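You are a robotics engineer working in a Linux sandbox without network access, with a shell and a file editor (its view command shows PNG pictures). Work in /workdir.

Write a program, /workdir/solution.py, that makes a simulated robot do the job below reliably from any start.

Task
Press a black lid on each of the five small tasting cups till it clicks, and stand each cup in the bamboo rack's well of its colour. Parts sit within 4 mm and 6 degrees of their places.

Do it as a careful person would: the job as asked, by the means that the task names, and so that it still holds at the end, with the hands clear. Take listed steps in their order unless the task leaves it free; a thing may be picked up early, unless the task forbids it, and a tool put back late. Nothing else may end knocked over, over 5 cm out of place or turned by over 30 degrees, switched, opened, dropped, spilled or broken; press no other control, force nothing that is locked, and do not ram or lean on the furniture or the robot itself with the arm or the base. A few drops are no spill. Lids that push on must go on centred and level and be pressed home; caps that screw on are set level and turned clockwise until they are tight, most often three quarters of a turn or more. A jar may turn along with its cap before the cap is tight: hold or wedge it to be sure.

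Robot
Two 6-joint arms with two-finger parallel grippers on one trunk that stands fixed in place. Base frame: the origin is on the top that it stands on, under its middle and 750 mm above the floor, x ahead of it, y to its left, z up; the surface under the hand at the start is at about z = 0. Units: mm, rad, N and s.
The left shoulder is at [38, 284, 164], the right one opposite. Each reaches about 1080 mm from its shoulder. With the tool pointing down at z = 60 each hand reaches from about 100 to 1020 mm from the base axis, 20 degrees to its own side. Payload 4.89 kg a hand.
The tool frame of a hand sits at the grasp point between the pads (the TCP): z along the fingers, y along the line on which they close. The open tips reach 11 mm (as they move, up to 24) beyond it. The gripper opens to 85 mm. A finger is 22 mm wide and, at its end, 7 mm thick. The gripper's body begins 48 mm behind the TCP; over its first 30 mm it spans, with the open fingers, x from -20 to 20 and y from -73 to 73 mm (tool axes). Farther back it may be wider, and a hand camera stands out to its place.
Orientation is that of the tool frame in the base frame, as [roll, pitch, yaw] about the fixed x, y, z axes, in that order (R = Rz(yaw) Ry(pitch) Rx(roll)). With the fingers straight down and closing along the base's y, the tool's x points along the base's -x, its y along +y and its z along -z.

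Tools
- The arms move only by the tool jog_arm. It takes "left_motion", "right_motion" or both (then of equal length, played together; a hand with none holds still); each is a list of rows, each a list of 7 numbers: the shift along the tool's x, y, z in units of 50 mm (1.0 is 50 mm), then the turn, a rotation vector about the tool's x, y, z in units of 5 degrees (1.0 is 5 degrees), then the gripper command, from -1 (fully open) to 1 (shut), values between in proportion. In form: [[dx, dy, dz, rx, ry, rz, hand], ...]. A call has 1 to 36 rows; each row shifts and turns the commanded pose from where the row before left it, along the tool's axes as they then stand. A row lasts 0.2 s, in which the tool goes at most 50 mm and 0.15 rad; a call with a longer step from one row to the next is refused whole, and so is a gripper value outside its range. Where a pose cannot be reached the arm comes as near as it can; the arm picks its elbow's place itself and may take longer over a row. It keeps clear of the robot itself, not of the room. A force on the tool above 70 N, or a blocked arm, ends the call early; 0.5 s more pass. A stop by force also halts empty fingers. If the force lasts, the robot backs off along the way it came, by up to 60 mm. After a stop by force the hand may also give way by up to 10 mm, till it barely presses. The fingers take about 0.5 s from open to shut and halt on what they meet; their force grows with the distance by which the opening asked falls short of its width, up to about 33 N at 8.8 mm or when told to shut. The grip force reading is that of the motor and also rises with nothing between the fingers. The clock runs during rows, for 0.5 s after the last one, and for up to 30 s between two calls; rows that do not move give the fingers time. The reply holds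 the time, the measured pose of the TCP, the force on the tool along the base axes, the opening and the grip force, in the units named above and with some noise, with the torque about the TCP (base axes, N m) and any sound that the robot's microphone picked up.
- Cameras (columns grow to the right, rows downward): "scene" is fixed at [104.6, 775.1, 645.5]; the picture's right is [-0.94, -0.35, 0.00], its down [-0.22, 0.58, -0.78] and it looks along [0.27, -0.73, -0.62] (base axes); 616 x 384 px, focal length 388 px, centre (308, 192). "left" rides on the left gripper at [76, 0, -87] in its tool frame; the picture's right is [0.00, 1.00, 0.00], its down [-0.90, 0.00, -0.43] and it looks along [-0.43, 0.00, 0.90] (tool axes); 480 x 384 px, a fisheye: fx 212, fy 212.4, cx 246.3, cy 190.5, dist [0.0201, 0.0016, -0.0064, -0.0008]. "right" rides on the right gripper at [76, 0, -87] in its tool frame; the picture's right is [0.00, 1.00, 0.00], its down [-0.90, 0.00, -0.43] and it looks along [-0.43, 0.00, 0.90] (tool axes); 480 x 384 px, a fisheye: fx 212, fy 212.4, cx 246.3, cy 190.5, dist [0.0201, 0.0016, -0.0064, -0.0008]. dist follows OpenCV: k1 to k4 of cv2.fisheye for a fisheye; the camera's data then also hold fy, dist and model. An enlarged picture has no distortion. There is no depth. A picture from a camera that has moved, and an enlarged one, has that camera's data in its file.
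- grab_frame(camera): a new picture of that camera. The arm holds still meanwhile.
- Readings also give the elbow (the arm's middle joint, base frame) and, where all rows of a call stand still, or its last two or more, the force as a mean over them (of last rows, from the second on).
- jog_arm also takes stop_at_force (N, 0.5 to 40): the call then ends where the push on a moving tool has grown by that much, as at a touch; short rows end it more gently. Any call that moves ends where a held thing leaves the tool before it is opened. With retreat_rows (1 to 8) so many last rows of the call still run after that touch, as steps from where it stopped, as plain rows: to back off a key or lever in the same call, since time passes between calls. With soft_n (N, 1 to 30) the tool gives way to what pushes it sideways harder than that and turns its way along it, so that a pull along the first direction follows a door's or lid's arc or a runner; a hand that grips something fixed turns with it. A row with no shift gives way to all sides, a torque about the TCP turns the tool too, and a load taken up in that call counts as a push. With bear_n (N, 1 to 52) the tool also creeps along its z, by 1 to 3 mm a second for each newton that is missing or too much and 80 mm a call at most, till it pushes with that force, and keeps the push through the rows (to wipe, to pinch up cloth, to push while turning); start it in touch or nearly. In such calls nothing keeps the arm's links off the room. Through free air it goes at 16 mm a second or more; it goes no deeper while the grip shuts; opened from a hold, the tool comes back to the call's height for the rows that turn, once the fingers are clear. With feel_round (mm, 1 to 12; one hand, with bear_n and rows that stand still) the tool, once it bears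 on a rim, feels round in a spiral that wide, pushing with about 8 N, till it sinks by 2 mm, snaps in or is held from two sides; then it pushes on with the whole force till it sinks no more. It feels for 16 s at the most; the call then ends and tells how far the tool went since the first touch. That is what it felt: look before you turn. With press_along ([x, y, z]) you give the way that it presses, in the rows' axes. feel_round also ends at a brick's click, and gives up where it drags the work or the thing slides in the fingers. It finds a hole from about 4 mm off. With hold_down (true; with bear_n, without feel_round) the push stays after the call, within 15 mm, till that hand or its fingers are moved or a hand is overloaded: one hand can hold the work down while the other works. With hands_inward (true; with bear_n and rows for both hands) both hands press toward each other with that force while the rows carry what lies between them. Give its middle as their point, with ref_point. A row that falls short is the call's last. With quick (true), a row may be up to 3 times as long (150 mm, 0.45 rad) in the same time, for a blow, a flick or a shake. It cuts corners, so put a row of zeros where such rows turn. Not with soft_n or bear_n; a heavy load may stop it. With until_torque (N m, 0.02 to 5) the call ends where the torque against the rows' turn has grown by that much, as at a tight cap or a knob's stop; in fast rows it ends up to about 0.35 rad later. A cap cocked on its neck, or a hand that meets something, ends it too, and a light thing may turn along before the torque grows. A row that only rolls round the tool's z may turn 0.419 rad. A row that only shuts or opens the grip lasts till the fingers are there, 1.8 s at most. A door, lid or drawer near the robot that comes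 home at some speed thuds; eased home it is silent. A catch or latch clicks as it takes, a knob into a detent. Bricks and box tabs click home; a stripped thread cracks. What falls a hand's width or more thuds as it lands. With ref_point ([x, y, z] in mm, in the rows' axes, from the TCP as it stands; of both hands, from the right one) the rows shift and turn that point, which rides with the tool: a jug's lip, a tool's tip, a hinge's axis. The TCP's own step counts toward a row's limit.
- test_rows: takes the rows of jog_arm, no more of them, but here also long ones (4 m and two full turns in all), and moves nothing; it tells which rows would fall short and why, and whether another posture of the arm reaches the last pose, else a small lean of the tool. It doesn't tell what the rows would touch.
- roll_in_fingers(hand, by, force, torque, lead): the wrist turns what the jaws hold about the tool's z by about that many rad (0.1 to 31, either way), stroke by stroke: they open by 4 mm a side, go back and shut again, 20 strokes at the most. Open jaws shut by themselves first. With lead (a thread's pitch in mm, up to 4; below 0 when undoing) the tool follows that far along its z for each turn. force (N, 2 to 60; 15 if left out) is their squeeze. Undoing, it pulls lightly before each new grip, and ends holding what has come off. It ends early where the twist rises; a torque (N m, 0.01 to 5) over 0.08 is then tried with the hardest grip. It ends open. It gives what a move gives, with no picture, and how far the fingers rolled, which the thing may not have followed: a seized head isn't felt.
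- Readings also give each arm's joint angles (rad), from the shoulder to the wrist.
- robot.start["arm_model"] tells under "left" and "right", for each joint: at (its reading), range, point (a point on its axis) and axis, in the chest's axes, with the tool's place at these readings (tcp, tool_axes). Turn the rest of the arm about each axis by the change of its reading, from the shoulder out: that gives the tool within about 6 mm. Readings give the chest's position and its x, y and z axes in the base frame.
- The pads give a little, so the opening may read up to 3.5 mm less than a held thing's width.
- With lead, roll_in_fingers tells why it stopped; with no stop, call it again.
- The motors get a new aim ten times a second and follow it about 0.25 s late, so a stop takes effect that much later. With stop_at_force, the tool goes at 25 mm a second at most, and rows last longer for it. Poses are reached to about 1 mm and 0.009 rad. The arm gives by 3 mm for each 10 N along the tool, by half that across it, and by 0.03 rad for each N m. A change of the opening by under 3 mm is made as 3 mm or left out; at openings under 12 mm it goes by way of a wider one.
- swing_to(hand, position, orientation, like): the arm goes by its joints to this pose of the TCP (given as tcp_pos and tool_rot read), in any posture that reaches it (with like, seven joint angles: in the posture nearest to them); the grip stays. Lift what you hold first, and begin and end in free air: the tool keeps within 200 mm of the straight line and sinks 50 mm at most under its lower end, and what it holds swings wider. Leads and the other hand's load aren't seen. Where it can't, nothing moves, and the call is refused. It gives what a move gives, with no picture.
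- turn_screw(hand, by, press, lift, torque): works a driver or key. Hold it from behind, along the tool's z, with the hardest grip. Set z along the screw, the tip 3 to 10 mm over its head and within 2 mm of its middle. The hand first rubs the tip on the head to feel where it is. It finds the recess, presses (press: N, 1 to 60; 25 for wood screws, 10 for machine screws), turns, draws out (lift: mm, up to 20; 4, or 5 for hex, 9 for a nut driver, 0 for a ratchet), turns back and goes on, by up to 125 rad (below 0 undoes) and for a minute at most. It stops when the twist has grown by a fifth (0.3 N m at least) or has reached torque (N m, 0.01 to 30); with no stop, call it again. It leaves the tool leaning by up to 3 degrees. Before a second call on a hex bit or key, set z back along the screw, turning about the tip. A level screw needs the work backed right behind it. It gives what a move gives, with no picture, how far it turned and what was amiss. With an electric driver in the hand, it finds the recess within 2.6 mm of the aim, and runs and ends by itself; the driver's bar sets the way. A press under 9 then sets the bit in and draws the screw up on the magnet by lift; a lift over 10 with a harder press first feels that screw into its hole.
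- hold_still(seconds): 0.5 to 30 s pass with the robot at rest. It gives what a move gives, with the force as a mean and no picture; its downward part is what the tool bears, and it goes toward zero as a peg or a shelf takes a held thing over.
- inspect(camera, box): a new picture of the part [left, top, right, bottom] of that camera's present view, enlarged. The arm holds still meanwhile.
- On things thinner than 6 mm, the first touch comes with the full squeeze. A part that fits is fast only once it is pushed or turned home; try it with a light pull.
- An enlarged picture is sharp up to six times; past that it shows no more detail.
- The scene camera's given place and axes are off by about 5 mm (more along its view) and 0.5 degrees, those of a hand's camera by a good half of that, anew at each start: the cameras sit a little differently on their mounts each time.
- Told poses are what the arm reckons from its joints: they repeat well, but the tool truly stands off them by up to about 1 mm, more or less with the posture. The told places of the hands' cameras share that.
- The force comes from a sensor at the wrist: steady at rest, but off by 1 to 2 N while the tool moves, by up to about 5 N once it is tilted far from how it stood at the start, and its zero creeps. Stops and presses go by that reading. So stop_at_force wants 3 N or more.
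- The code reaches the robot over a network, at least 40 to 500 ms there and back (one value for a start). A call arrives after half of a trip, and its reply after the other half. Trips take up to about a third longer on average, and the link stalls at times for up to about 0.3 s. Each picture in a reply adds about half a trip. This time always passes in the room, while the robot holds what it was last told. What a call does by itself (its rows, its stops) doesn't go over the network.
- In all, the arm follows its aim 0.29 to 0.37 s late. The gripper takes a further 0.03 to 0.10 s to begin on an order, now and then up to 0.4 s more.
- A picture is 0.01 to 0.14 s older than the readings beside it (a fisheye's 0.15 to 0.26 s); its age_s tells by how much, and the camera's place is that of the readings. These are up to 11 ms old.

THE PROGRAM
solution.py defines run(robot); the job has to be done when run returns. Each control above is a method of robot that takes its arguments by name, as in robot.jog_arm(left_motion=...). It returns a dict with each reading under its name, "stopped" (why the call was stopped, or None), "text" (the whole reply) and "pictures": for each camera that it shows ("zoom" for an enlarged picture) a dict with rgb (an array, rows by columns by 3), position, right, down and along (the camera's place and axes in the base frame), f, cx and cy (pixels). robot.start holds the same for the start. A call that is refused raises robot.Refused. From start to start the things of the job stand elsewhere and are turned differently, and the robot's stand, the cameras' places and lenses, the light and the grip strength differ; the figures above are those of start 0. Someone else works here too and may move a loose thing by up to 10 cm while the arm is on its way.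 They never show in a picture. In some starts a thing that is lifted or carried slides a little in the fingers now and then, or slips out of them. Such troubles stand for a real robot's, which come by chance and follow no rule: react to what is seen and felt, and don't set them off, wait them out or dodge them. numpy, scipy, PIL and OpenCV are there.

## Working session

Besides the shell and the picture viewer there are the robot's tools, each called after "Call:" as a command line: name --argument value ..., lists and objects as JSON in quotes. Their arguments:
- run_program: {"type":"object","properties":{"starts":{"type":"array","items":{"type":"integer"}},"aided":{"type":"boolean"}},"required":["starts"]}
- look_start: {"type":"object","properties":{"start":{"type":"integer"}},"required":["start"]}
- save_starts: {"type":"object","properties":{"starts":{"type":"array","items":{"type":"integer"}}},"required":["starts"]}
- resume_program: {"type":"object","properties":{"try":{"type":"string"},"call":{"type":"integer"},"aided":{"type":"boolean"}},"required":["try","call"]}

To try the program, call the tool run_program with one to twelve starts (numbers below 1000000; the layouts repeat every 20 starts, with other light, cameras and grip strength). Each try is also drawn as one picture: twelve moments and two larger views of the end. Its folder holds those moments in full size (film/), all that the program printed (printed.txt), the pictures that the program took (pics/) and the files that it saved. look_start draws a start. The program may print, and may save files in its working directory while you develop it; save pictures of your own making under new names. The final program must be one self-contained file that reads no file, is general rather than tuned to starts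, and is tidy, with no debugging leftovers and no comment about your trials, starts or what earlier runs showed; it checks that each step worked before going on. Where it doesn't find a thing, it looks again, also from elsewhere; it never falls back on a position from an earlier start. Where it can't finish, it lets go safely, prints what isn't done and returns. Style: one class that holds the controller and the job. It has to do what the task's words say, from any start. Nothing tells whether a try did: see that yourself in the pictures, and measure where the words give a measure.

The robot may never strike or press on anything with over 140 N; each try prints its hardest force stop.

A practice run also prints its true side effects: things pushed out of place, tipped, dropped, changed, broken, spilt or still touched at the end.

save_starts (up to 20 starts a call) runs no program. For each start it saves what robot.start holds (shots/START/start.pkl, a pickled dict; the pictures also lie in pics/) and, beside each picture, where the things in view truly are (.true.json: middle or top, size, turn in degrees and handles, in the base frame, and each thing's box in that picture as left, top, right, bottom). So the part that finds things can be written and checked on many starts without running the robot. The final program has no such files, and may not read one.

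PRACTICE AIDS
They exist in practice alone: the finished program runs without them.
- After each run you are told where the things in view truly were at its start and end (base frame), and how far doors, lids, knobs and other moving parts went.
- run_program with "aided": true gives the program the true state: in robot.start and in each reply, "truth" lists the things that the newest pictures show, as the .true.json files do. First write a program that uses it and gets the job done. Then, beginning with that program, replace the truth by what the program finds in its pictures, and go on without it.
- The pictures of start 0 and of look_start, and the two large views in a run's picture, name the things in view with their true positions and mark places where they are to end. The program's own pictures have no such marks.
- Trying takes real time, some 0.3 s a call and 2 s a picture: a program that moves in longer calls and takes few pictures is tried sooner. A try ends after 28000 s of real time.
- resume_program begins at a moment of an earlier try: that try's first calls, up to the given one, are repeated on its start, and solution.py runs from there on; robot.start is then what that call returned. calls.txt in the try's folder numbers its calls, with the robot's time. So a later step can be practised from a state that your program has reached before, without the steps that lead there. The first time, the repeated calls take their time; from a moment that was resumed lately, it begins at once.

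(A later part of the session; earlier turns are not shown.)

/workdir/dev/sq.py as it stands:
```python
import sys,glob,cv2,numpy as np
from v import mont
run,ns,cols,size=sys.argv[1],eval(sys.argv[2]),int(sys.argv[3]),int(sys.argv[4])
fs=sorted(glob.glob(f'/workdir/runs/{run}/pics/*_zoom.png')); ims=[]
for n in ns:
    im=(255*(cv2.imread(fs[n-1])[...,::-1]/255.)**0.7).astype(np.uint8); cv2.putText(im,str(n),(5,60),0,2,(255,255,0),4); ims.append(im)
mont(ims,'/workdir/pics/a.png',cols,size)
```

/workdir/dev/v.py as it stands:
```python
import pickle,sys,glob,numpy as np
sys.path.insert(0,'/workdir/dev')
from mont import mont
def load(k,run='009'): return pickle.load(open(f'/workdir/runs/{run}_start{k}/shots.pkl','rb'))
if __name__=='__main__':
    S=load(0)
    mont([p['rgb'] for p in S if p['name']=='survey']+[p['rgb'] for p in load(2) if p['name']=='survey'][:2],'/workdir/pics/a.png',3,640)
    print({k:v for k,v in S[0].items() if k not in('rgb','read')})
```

View /workdir/pics/e110.png

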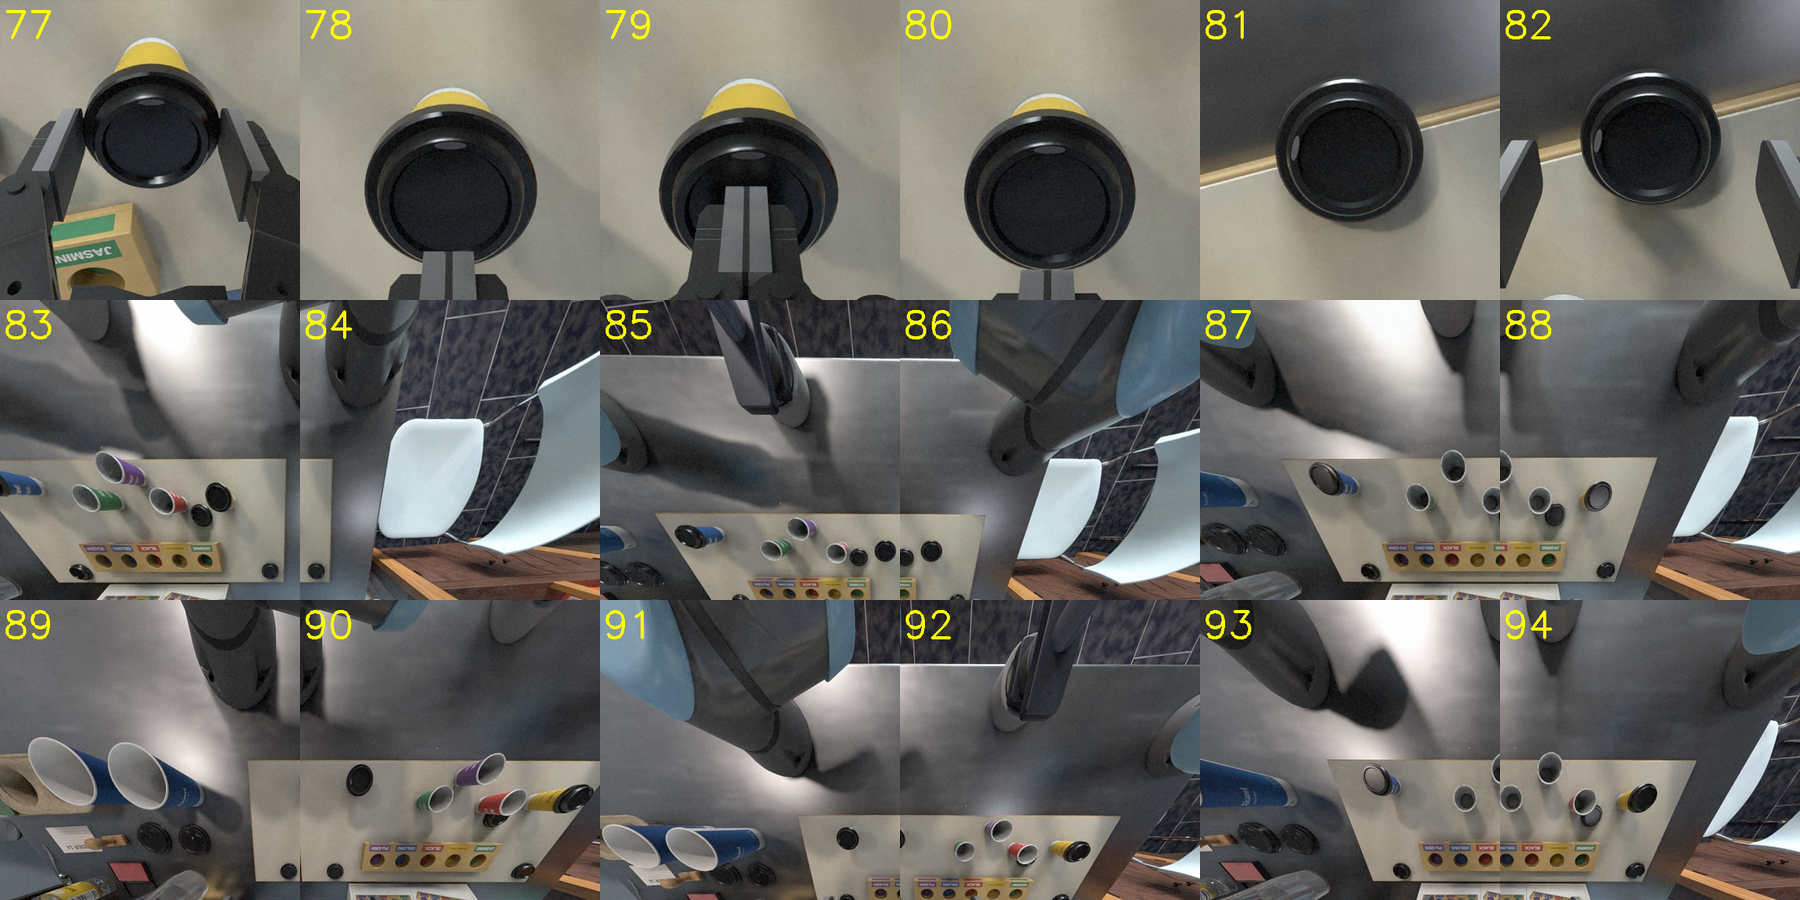

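View /workdir/pics/e113.png

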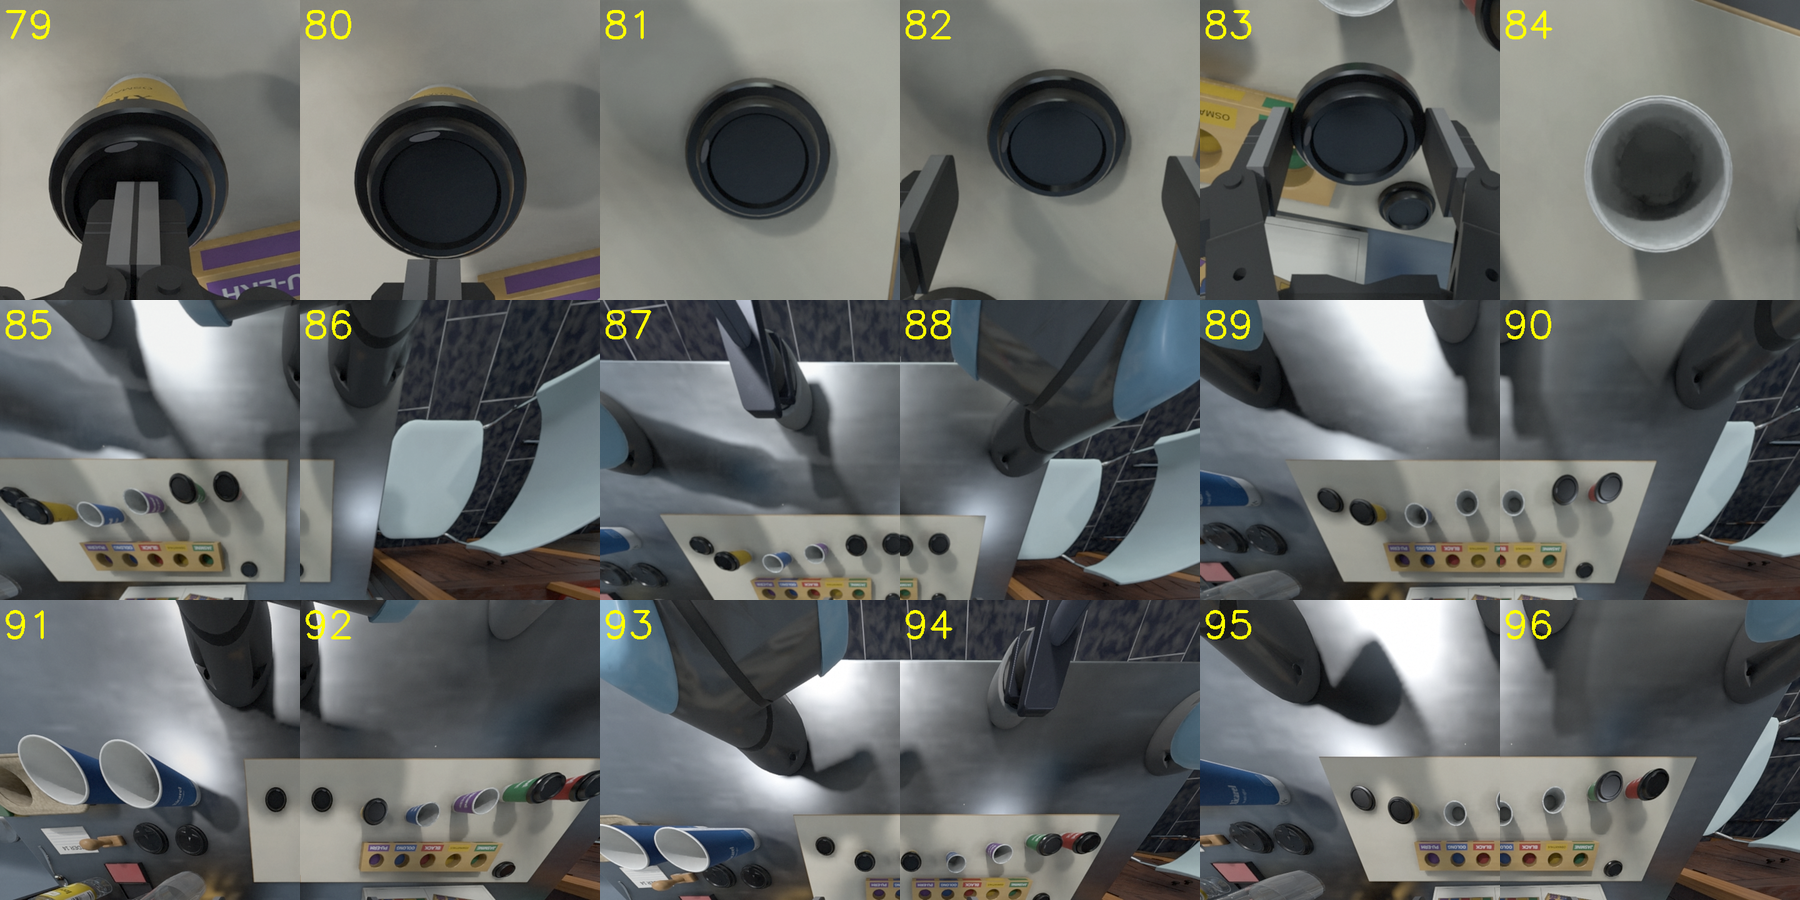

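```bash
cd /workdir/dev; python3 sq.py 031_start113 "range(97,115)" 6 300; cp ../pics/a.png ../pics/e113b.png; python3 sq.py 031_start114 "[1,5,6,103,104,105,106,110,111]" 9 200; cp ../pics/a.png ../pics/t1.png;  python3 sq.py 031_start116 "[1,5,6,57,58,59,60,64,65]" 9 200; cp ../pics/a.png ../pics/t2.png; python3 sq.py 031_start114 "[1,6,103,104,105,106,111,113]" 4 440; cp ../pics/a.png ../pics/e114.png; python3 sq.py 031_start116 "[1,55,57,58,59,60,64,65]" 4 440; cp ../pics/a.png ../pics/e116.png
```

```text
(no output)
```

View /workdir/pics/e113b.png

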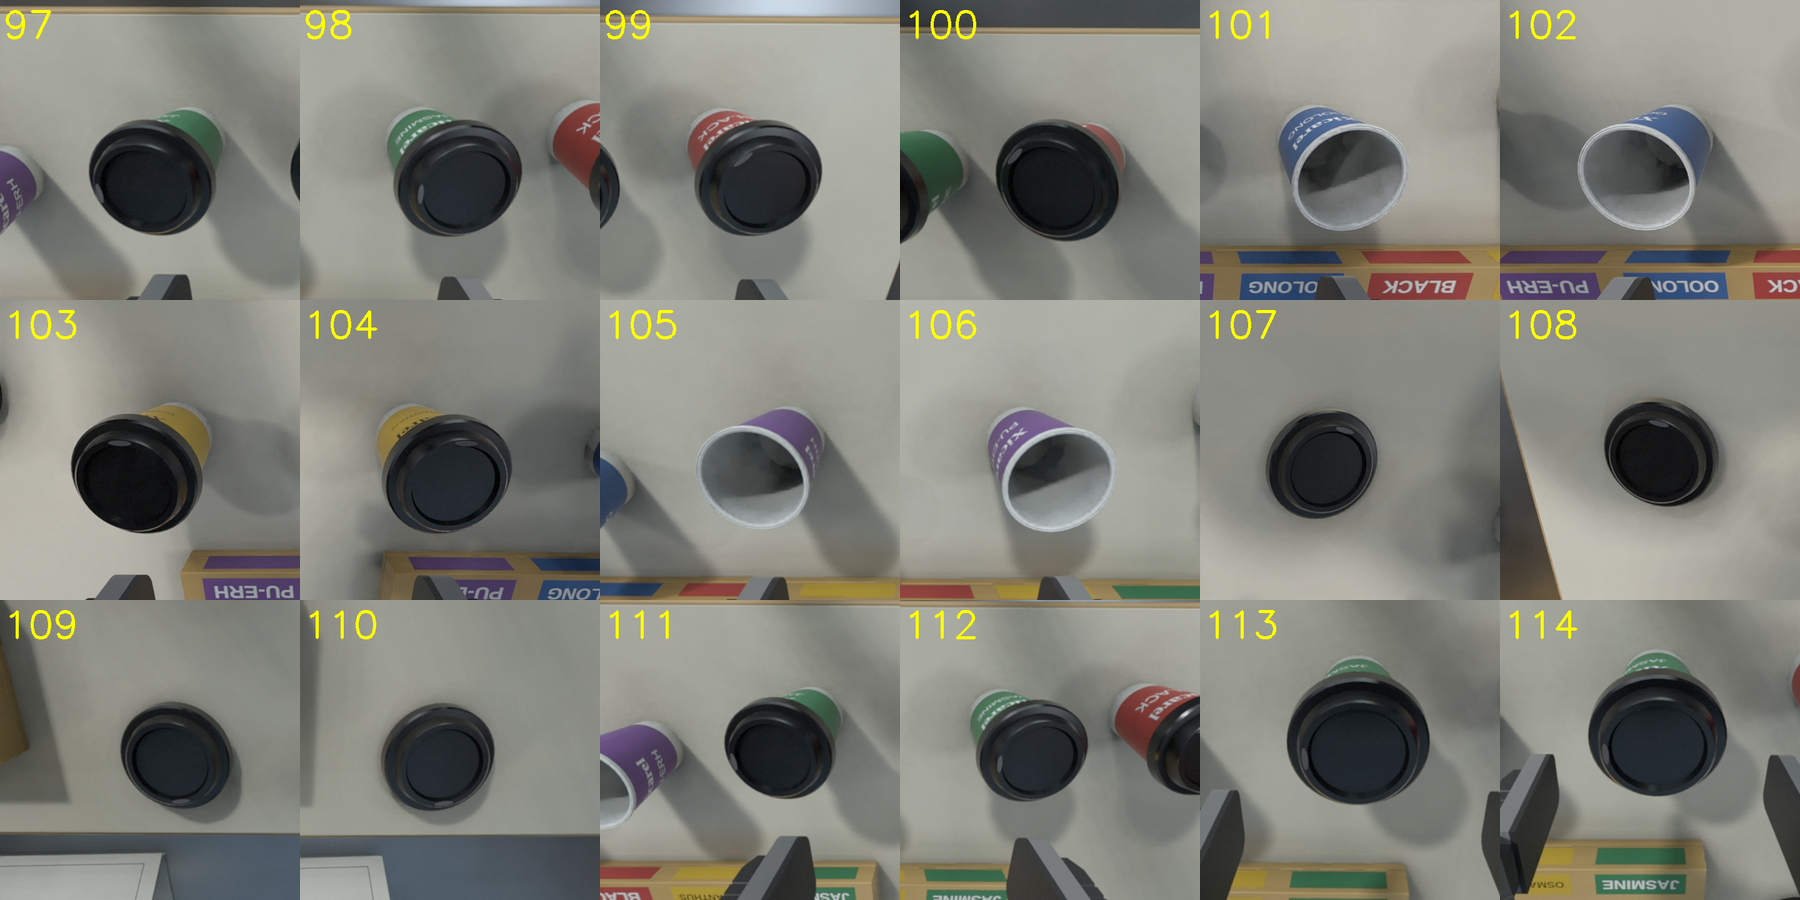

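View /workdir/pics/e114.png

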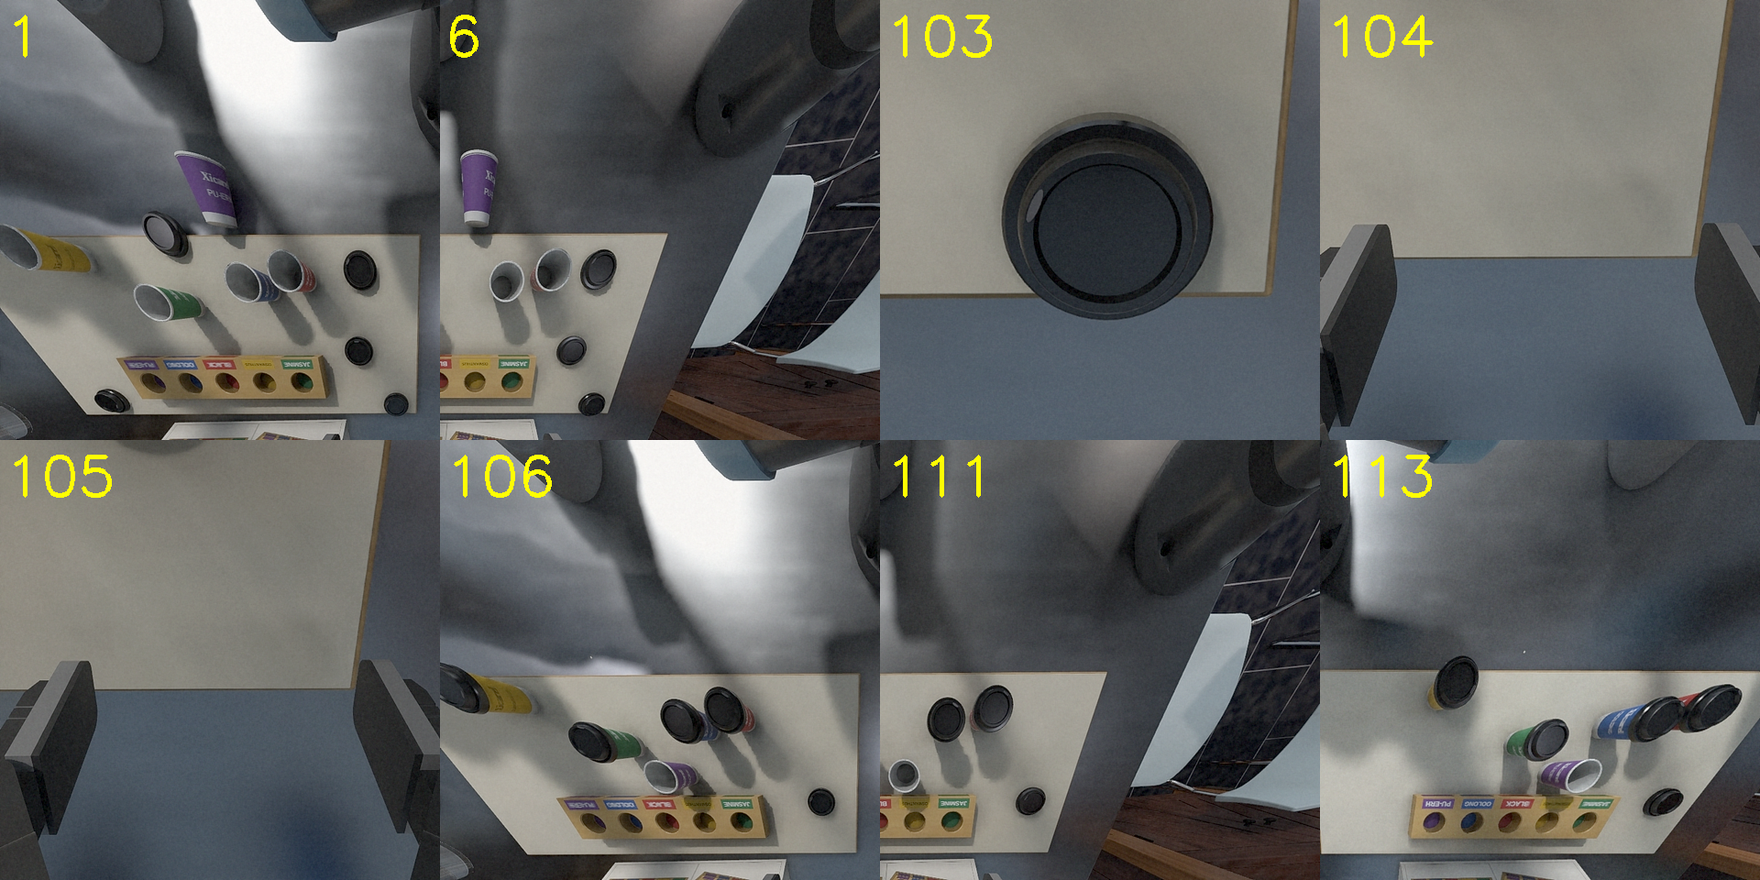

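View /workdir/pics/e116.png

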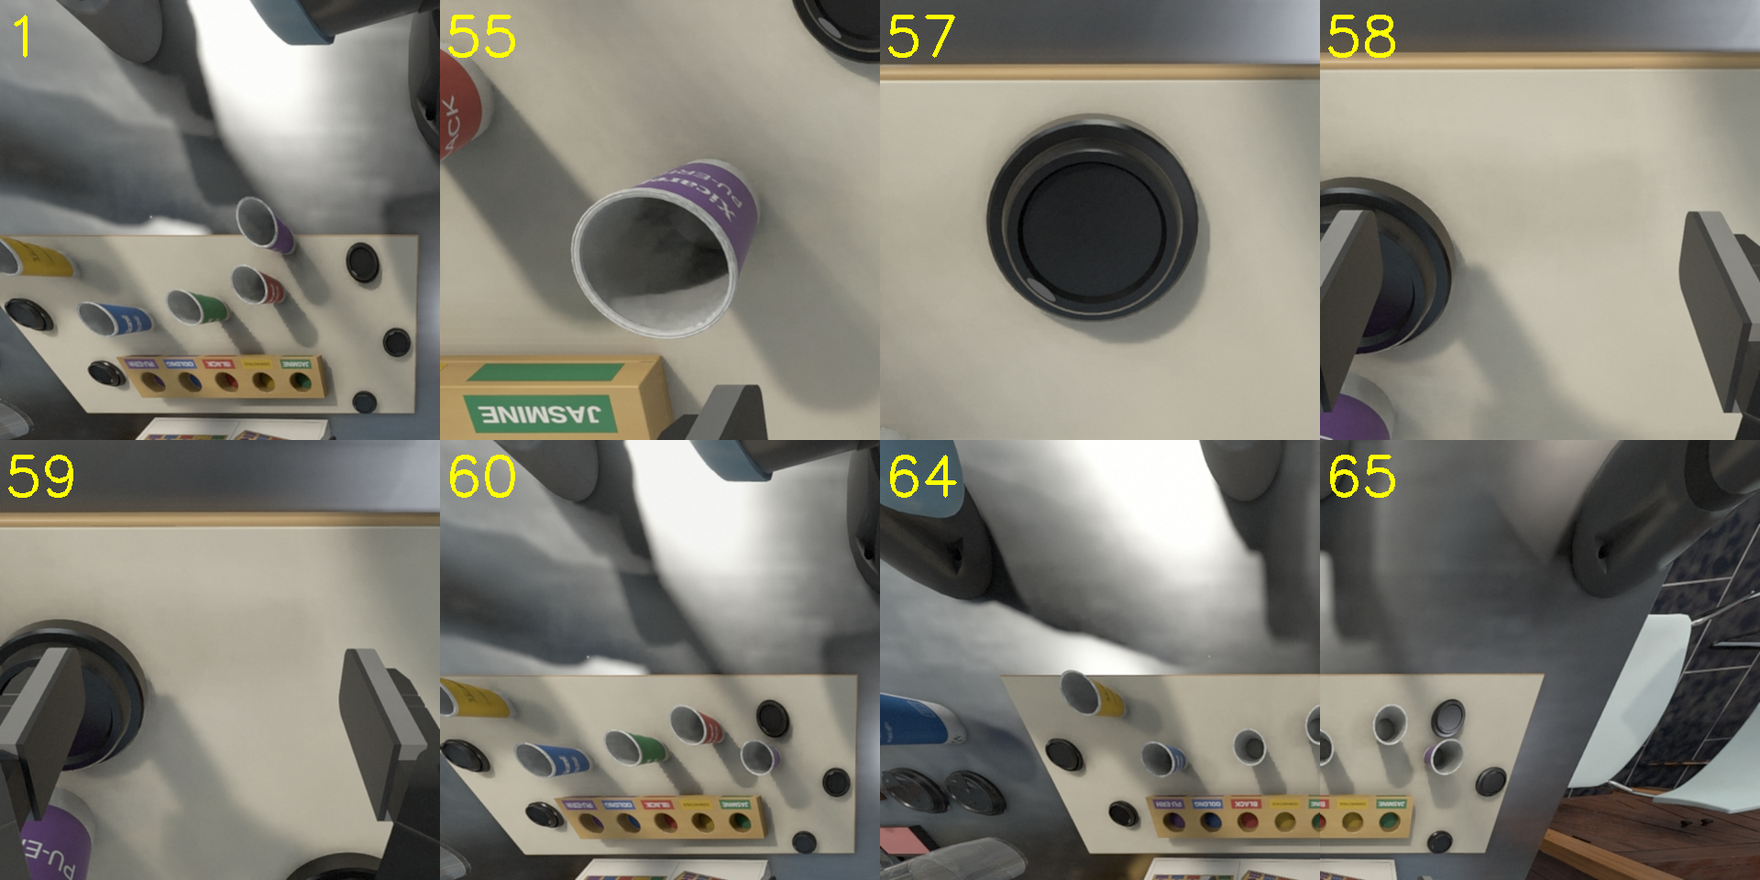

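```bash
cd /workdir; python3 -m py_compile solution.py && cmp solution.py runs/031_start119/solution.py && echo "same as tried"; grep -n "^import\|^from\|^class\|^def " solution.py; grep -n -i "open(\|truth\|pickle\|imwrite\|imread\|debug\|trial" solution.py; sed -n 1,14p solution.py
```

```text
same as tried
5:from contextlib import suppress
6:from functools import partial
7:from itertools import product
8:from types import SimpleNamespace as Record
10:import cv2
11:import numpy as np
12:from scipy.optimize import least_squares
13:from scipy.spatial.transform import Rotation
60:class Setback(Exception):
64:def unit(vector):
68:def facing(yaw=0.0, tilt=0.0):
73:def yaw_and_tilt(turn):
80:def spun(points, angle):
85:def frame_of(axis):
91:def rings(profile, count=48):
97:def shell(profile):
104:def changed(record, **changes):
109:def project(view, points):
115:def sample(image, pixels):
120:def chroma(logs):
125:def fingertip(opening):
130:def gripper_boxes(opening):
144:def gripper_points(opening):
150:class TastingFlight:
1445:def run(robot):
272:            def misses(trial):
273:                return np.concatenate([((image(view, trial, points)[0] - found) * normals).sum(axis=1) / noise
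276:            def residuals(trial):
277:                miss = misses(trial)
278:                return np.append(np.sign(miss) * np.sqrt(weights * np.log1p(miss ** 2)), (trial - guess) / spread)
"""Lid five tasting cups and stand each in the rack's well of its colour.

Lengths are in mm, angles in degrees and forces in N, in the robot's base frame.
"""
from contextlib import suppress
from functools import partial
from itertools import product
from types import SimpleNamespace as Record

import cv2
import numpy as np
from scipy.optimize import least_squares
from scipy.spatial.transform import Rotation
```

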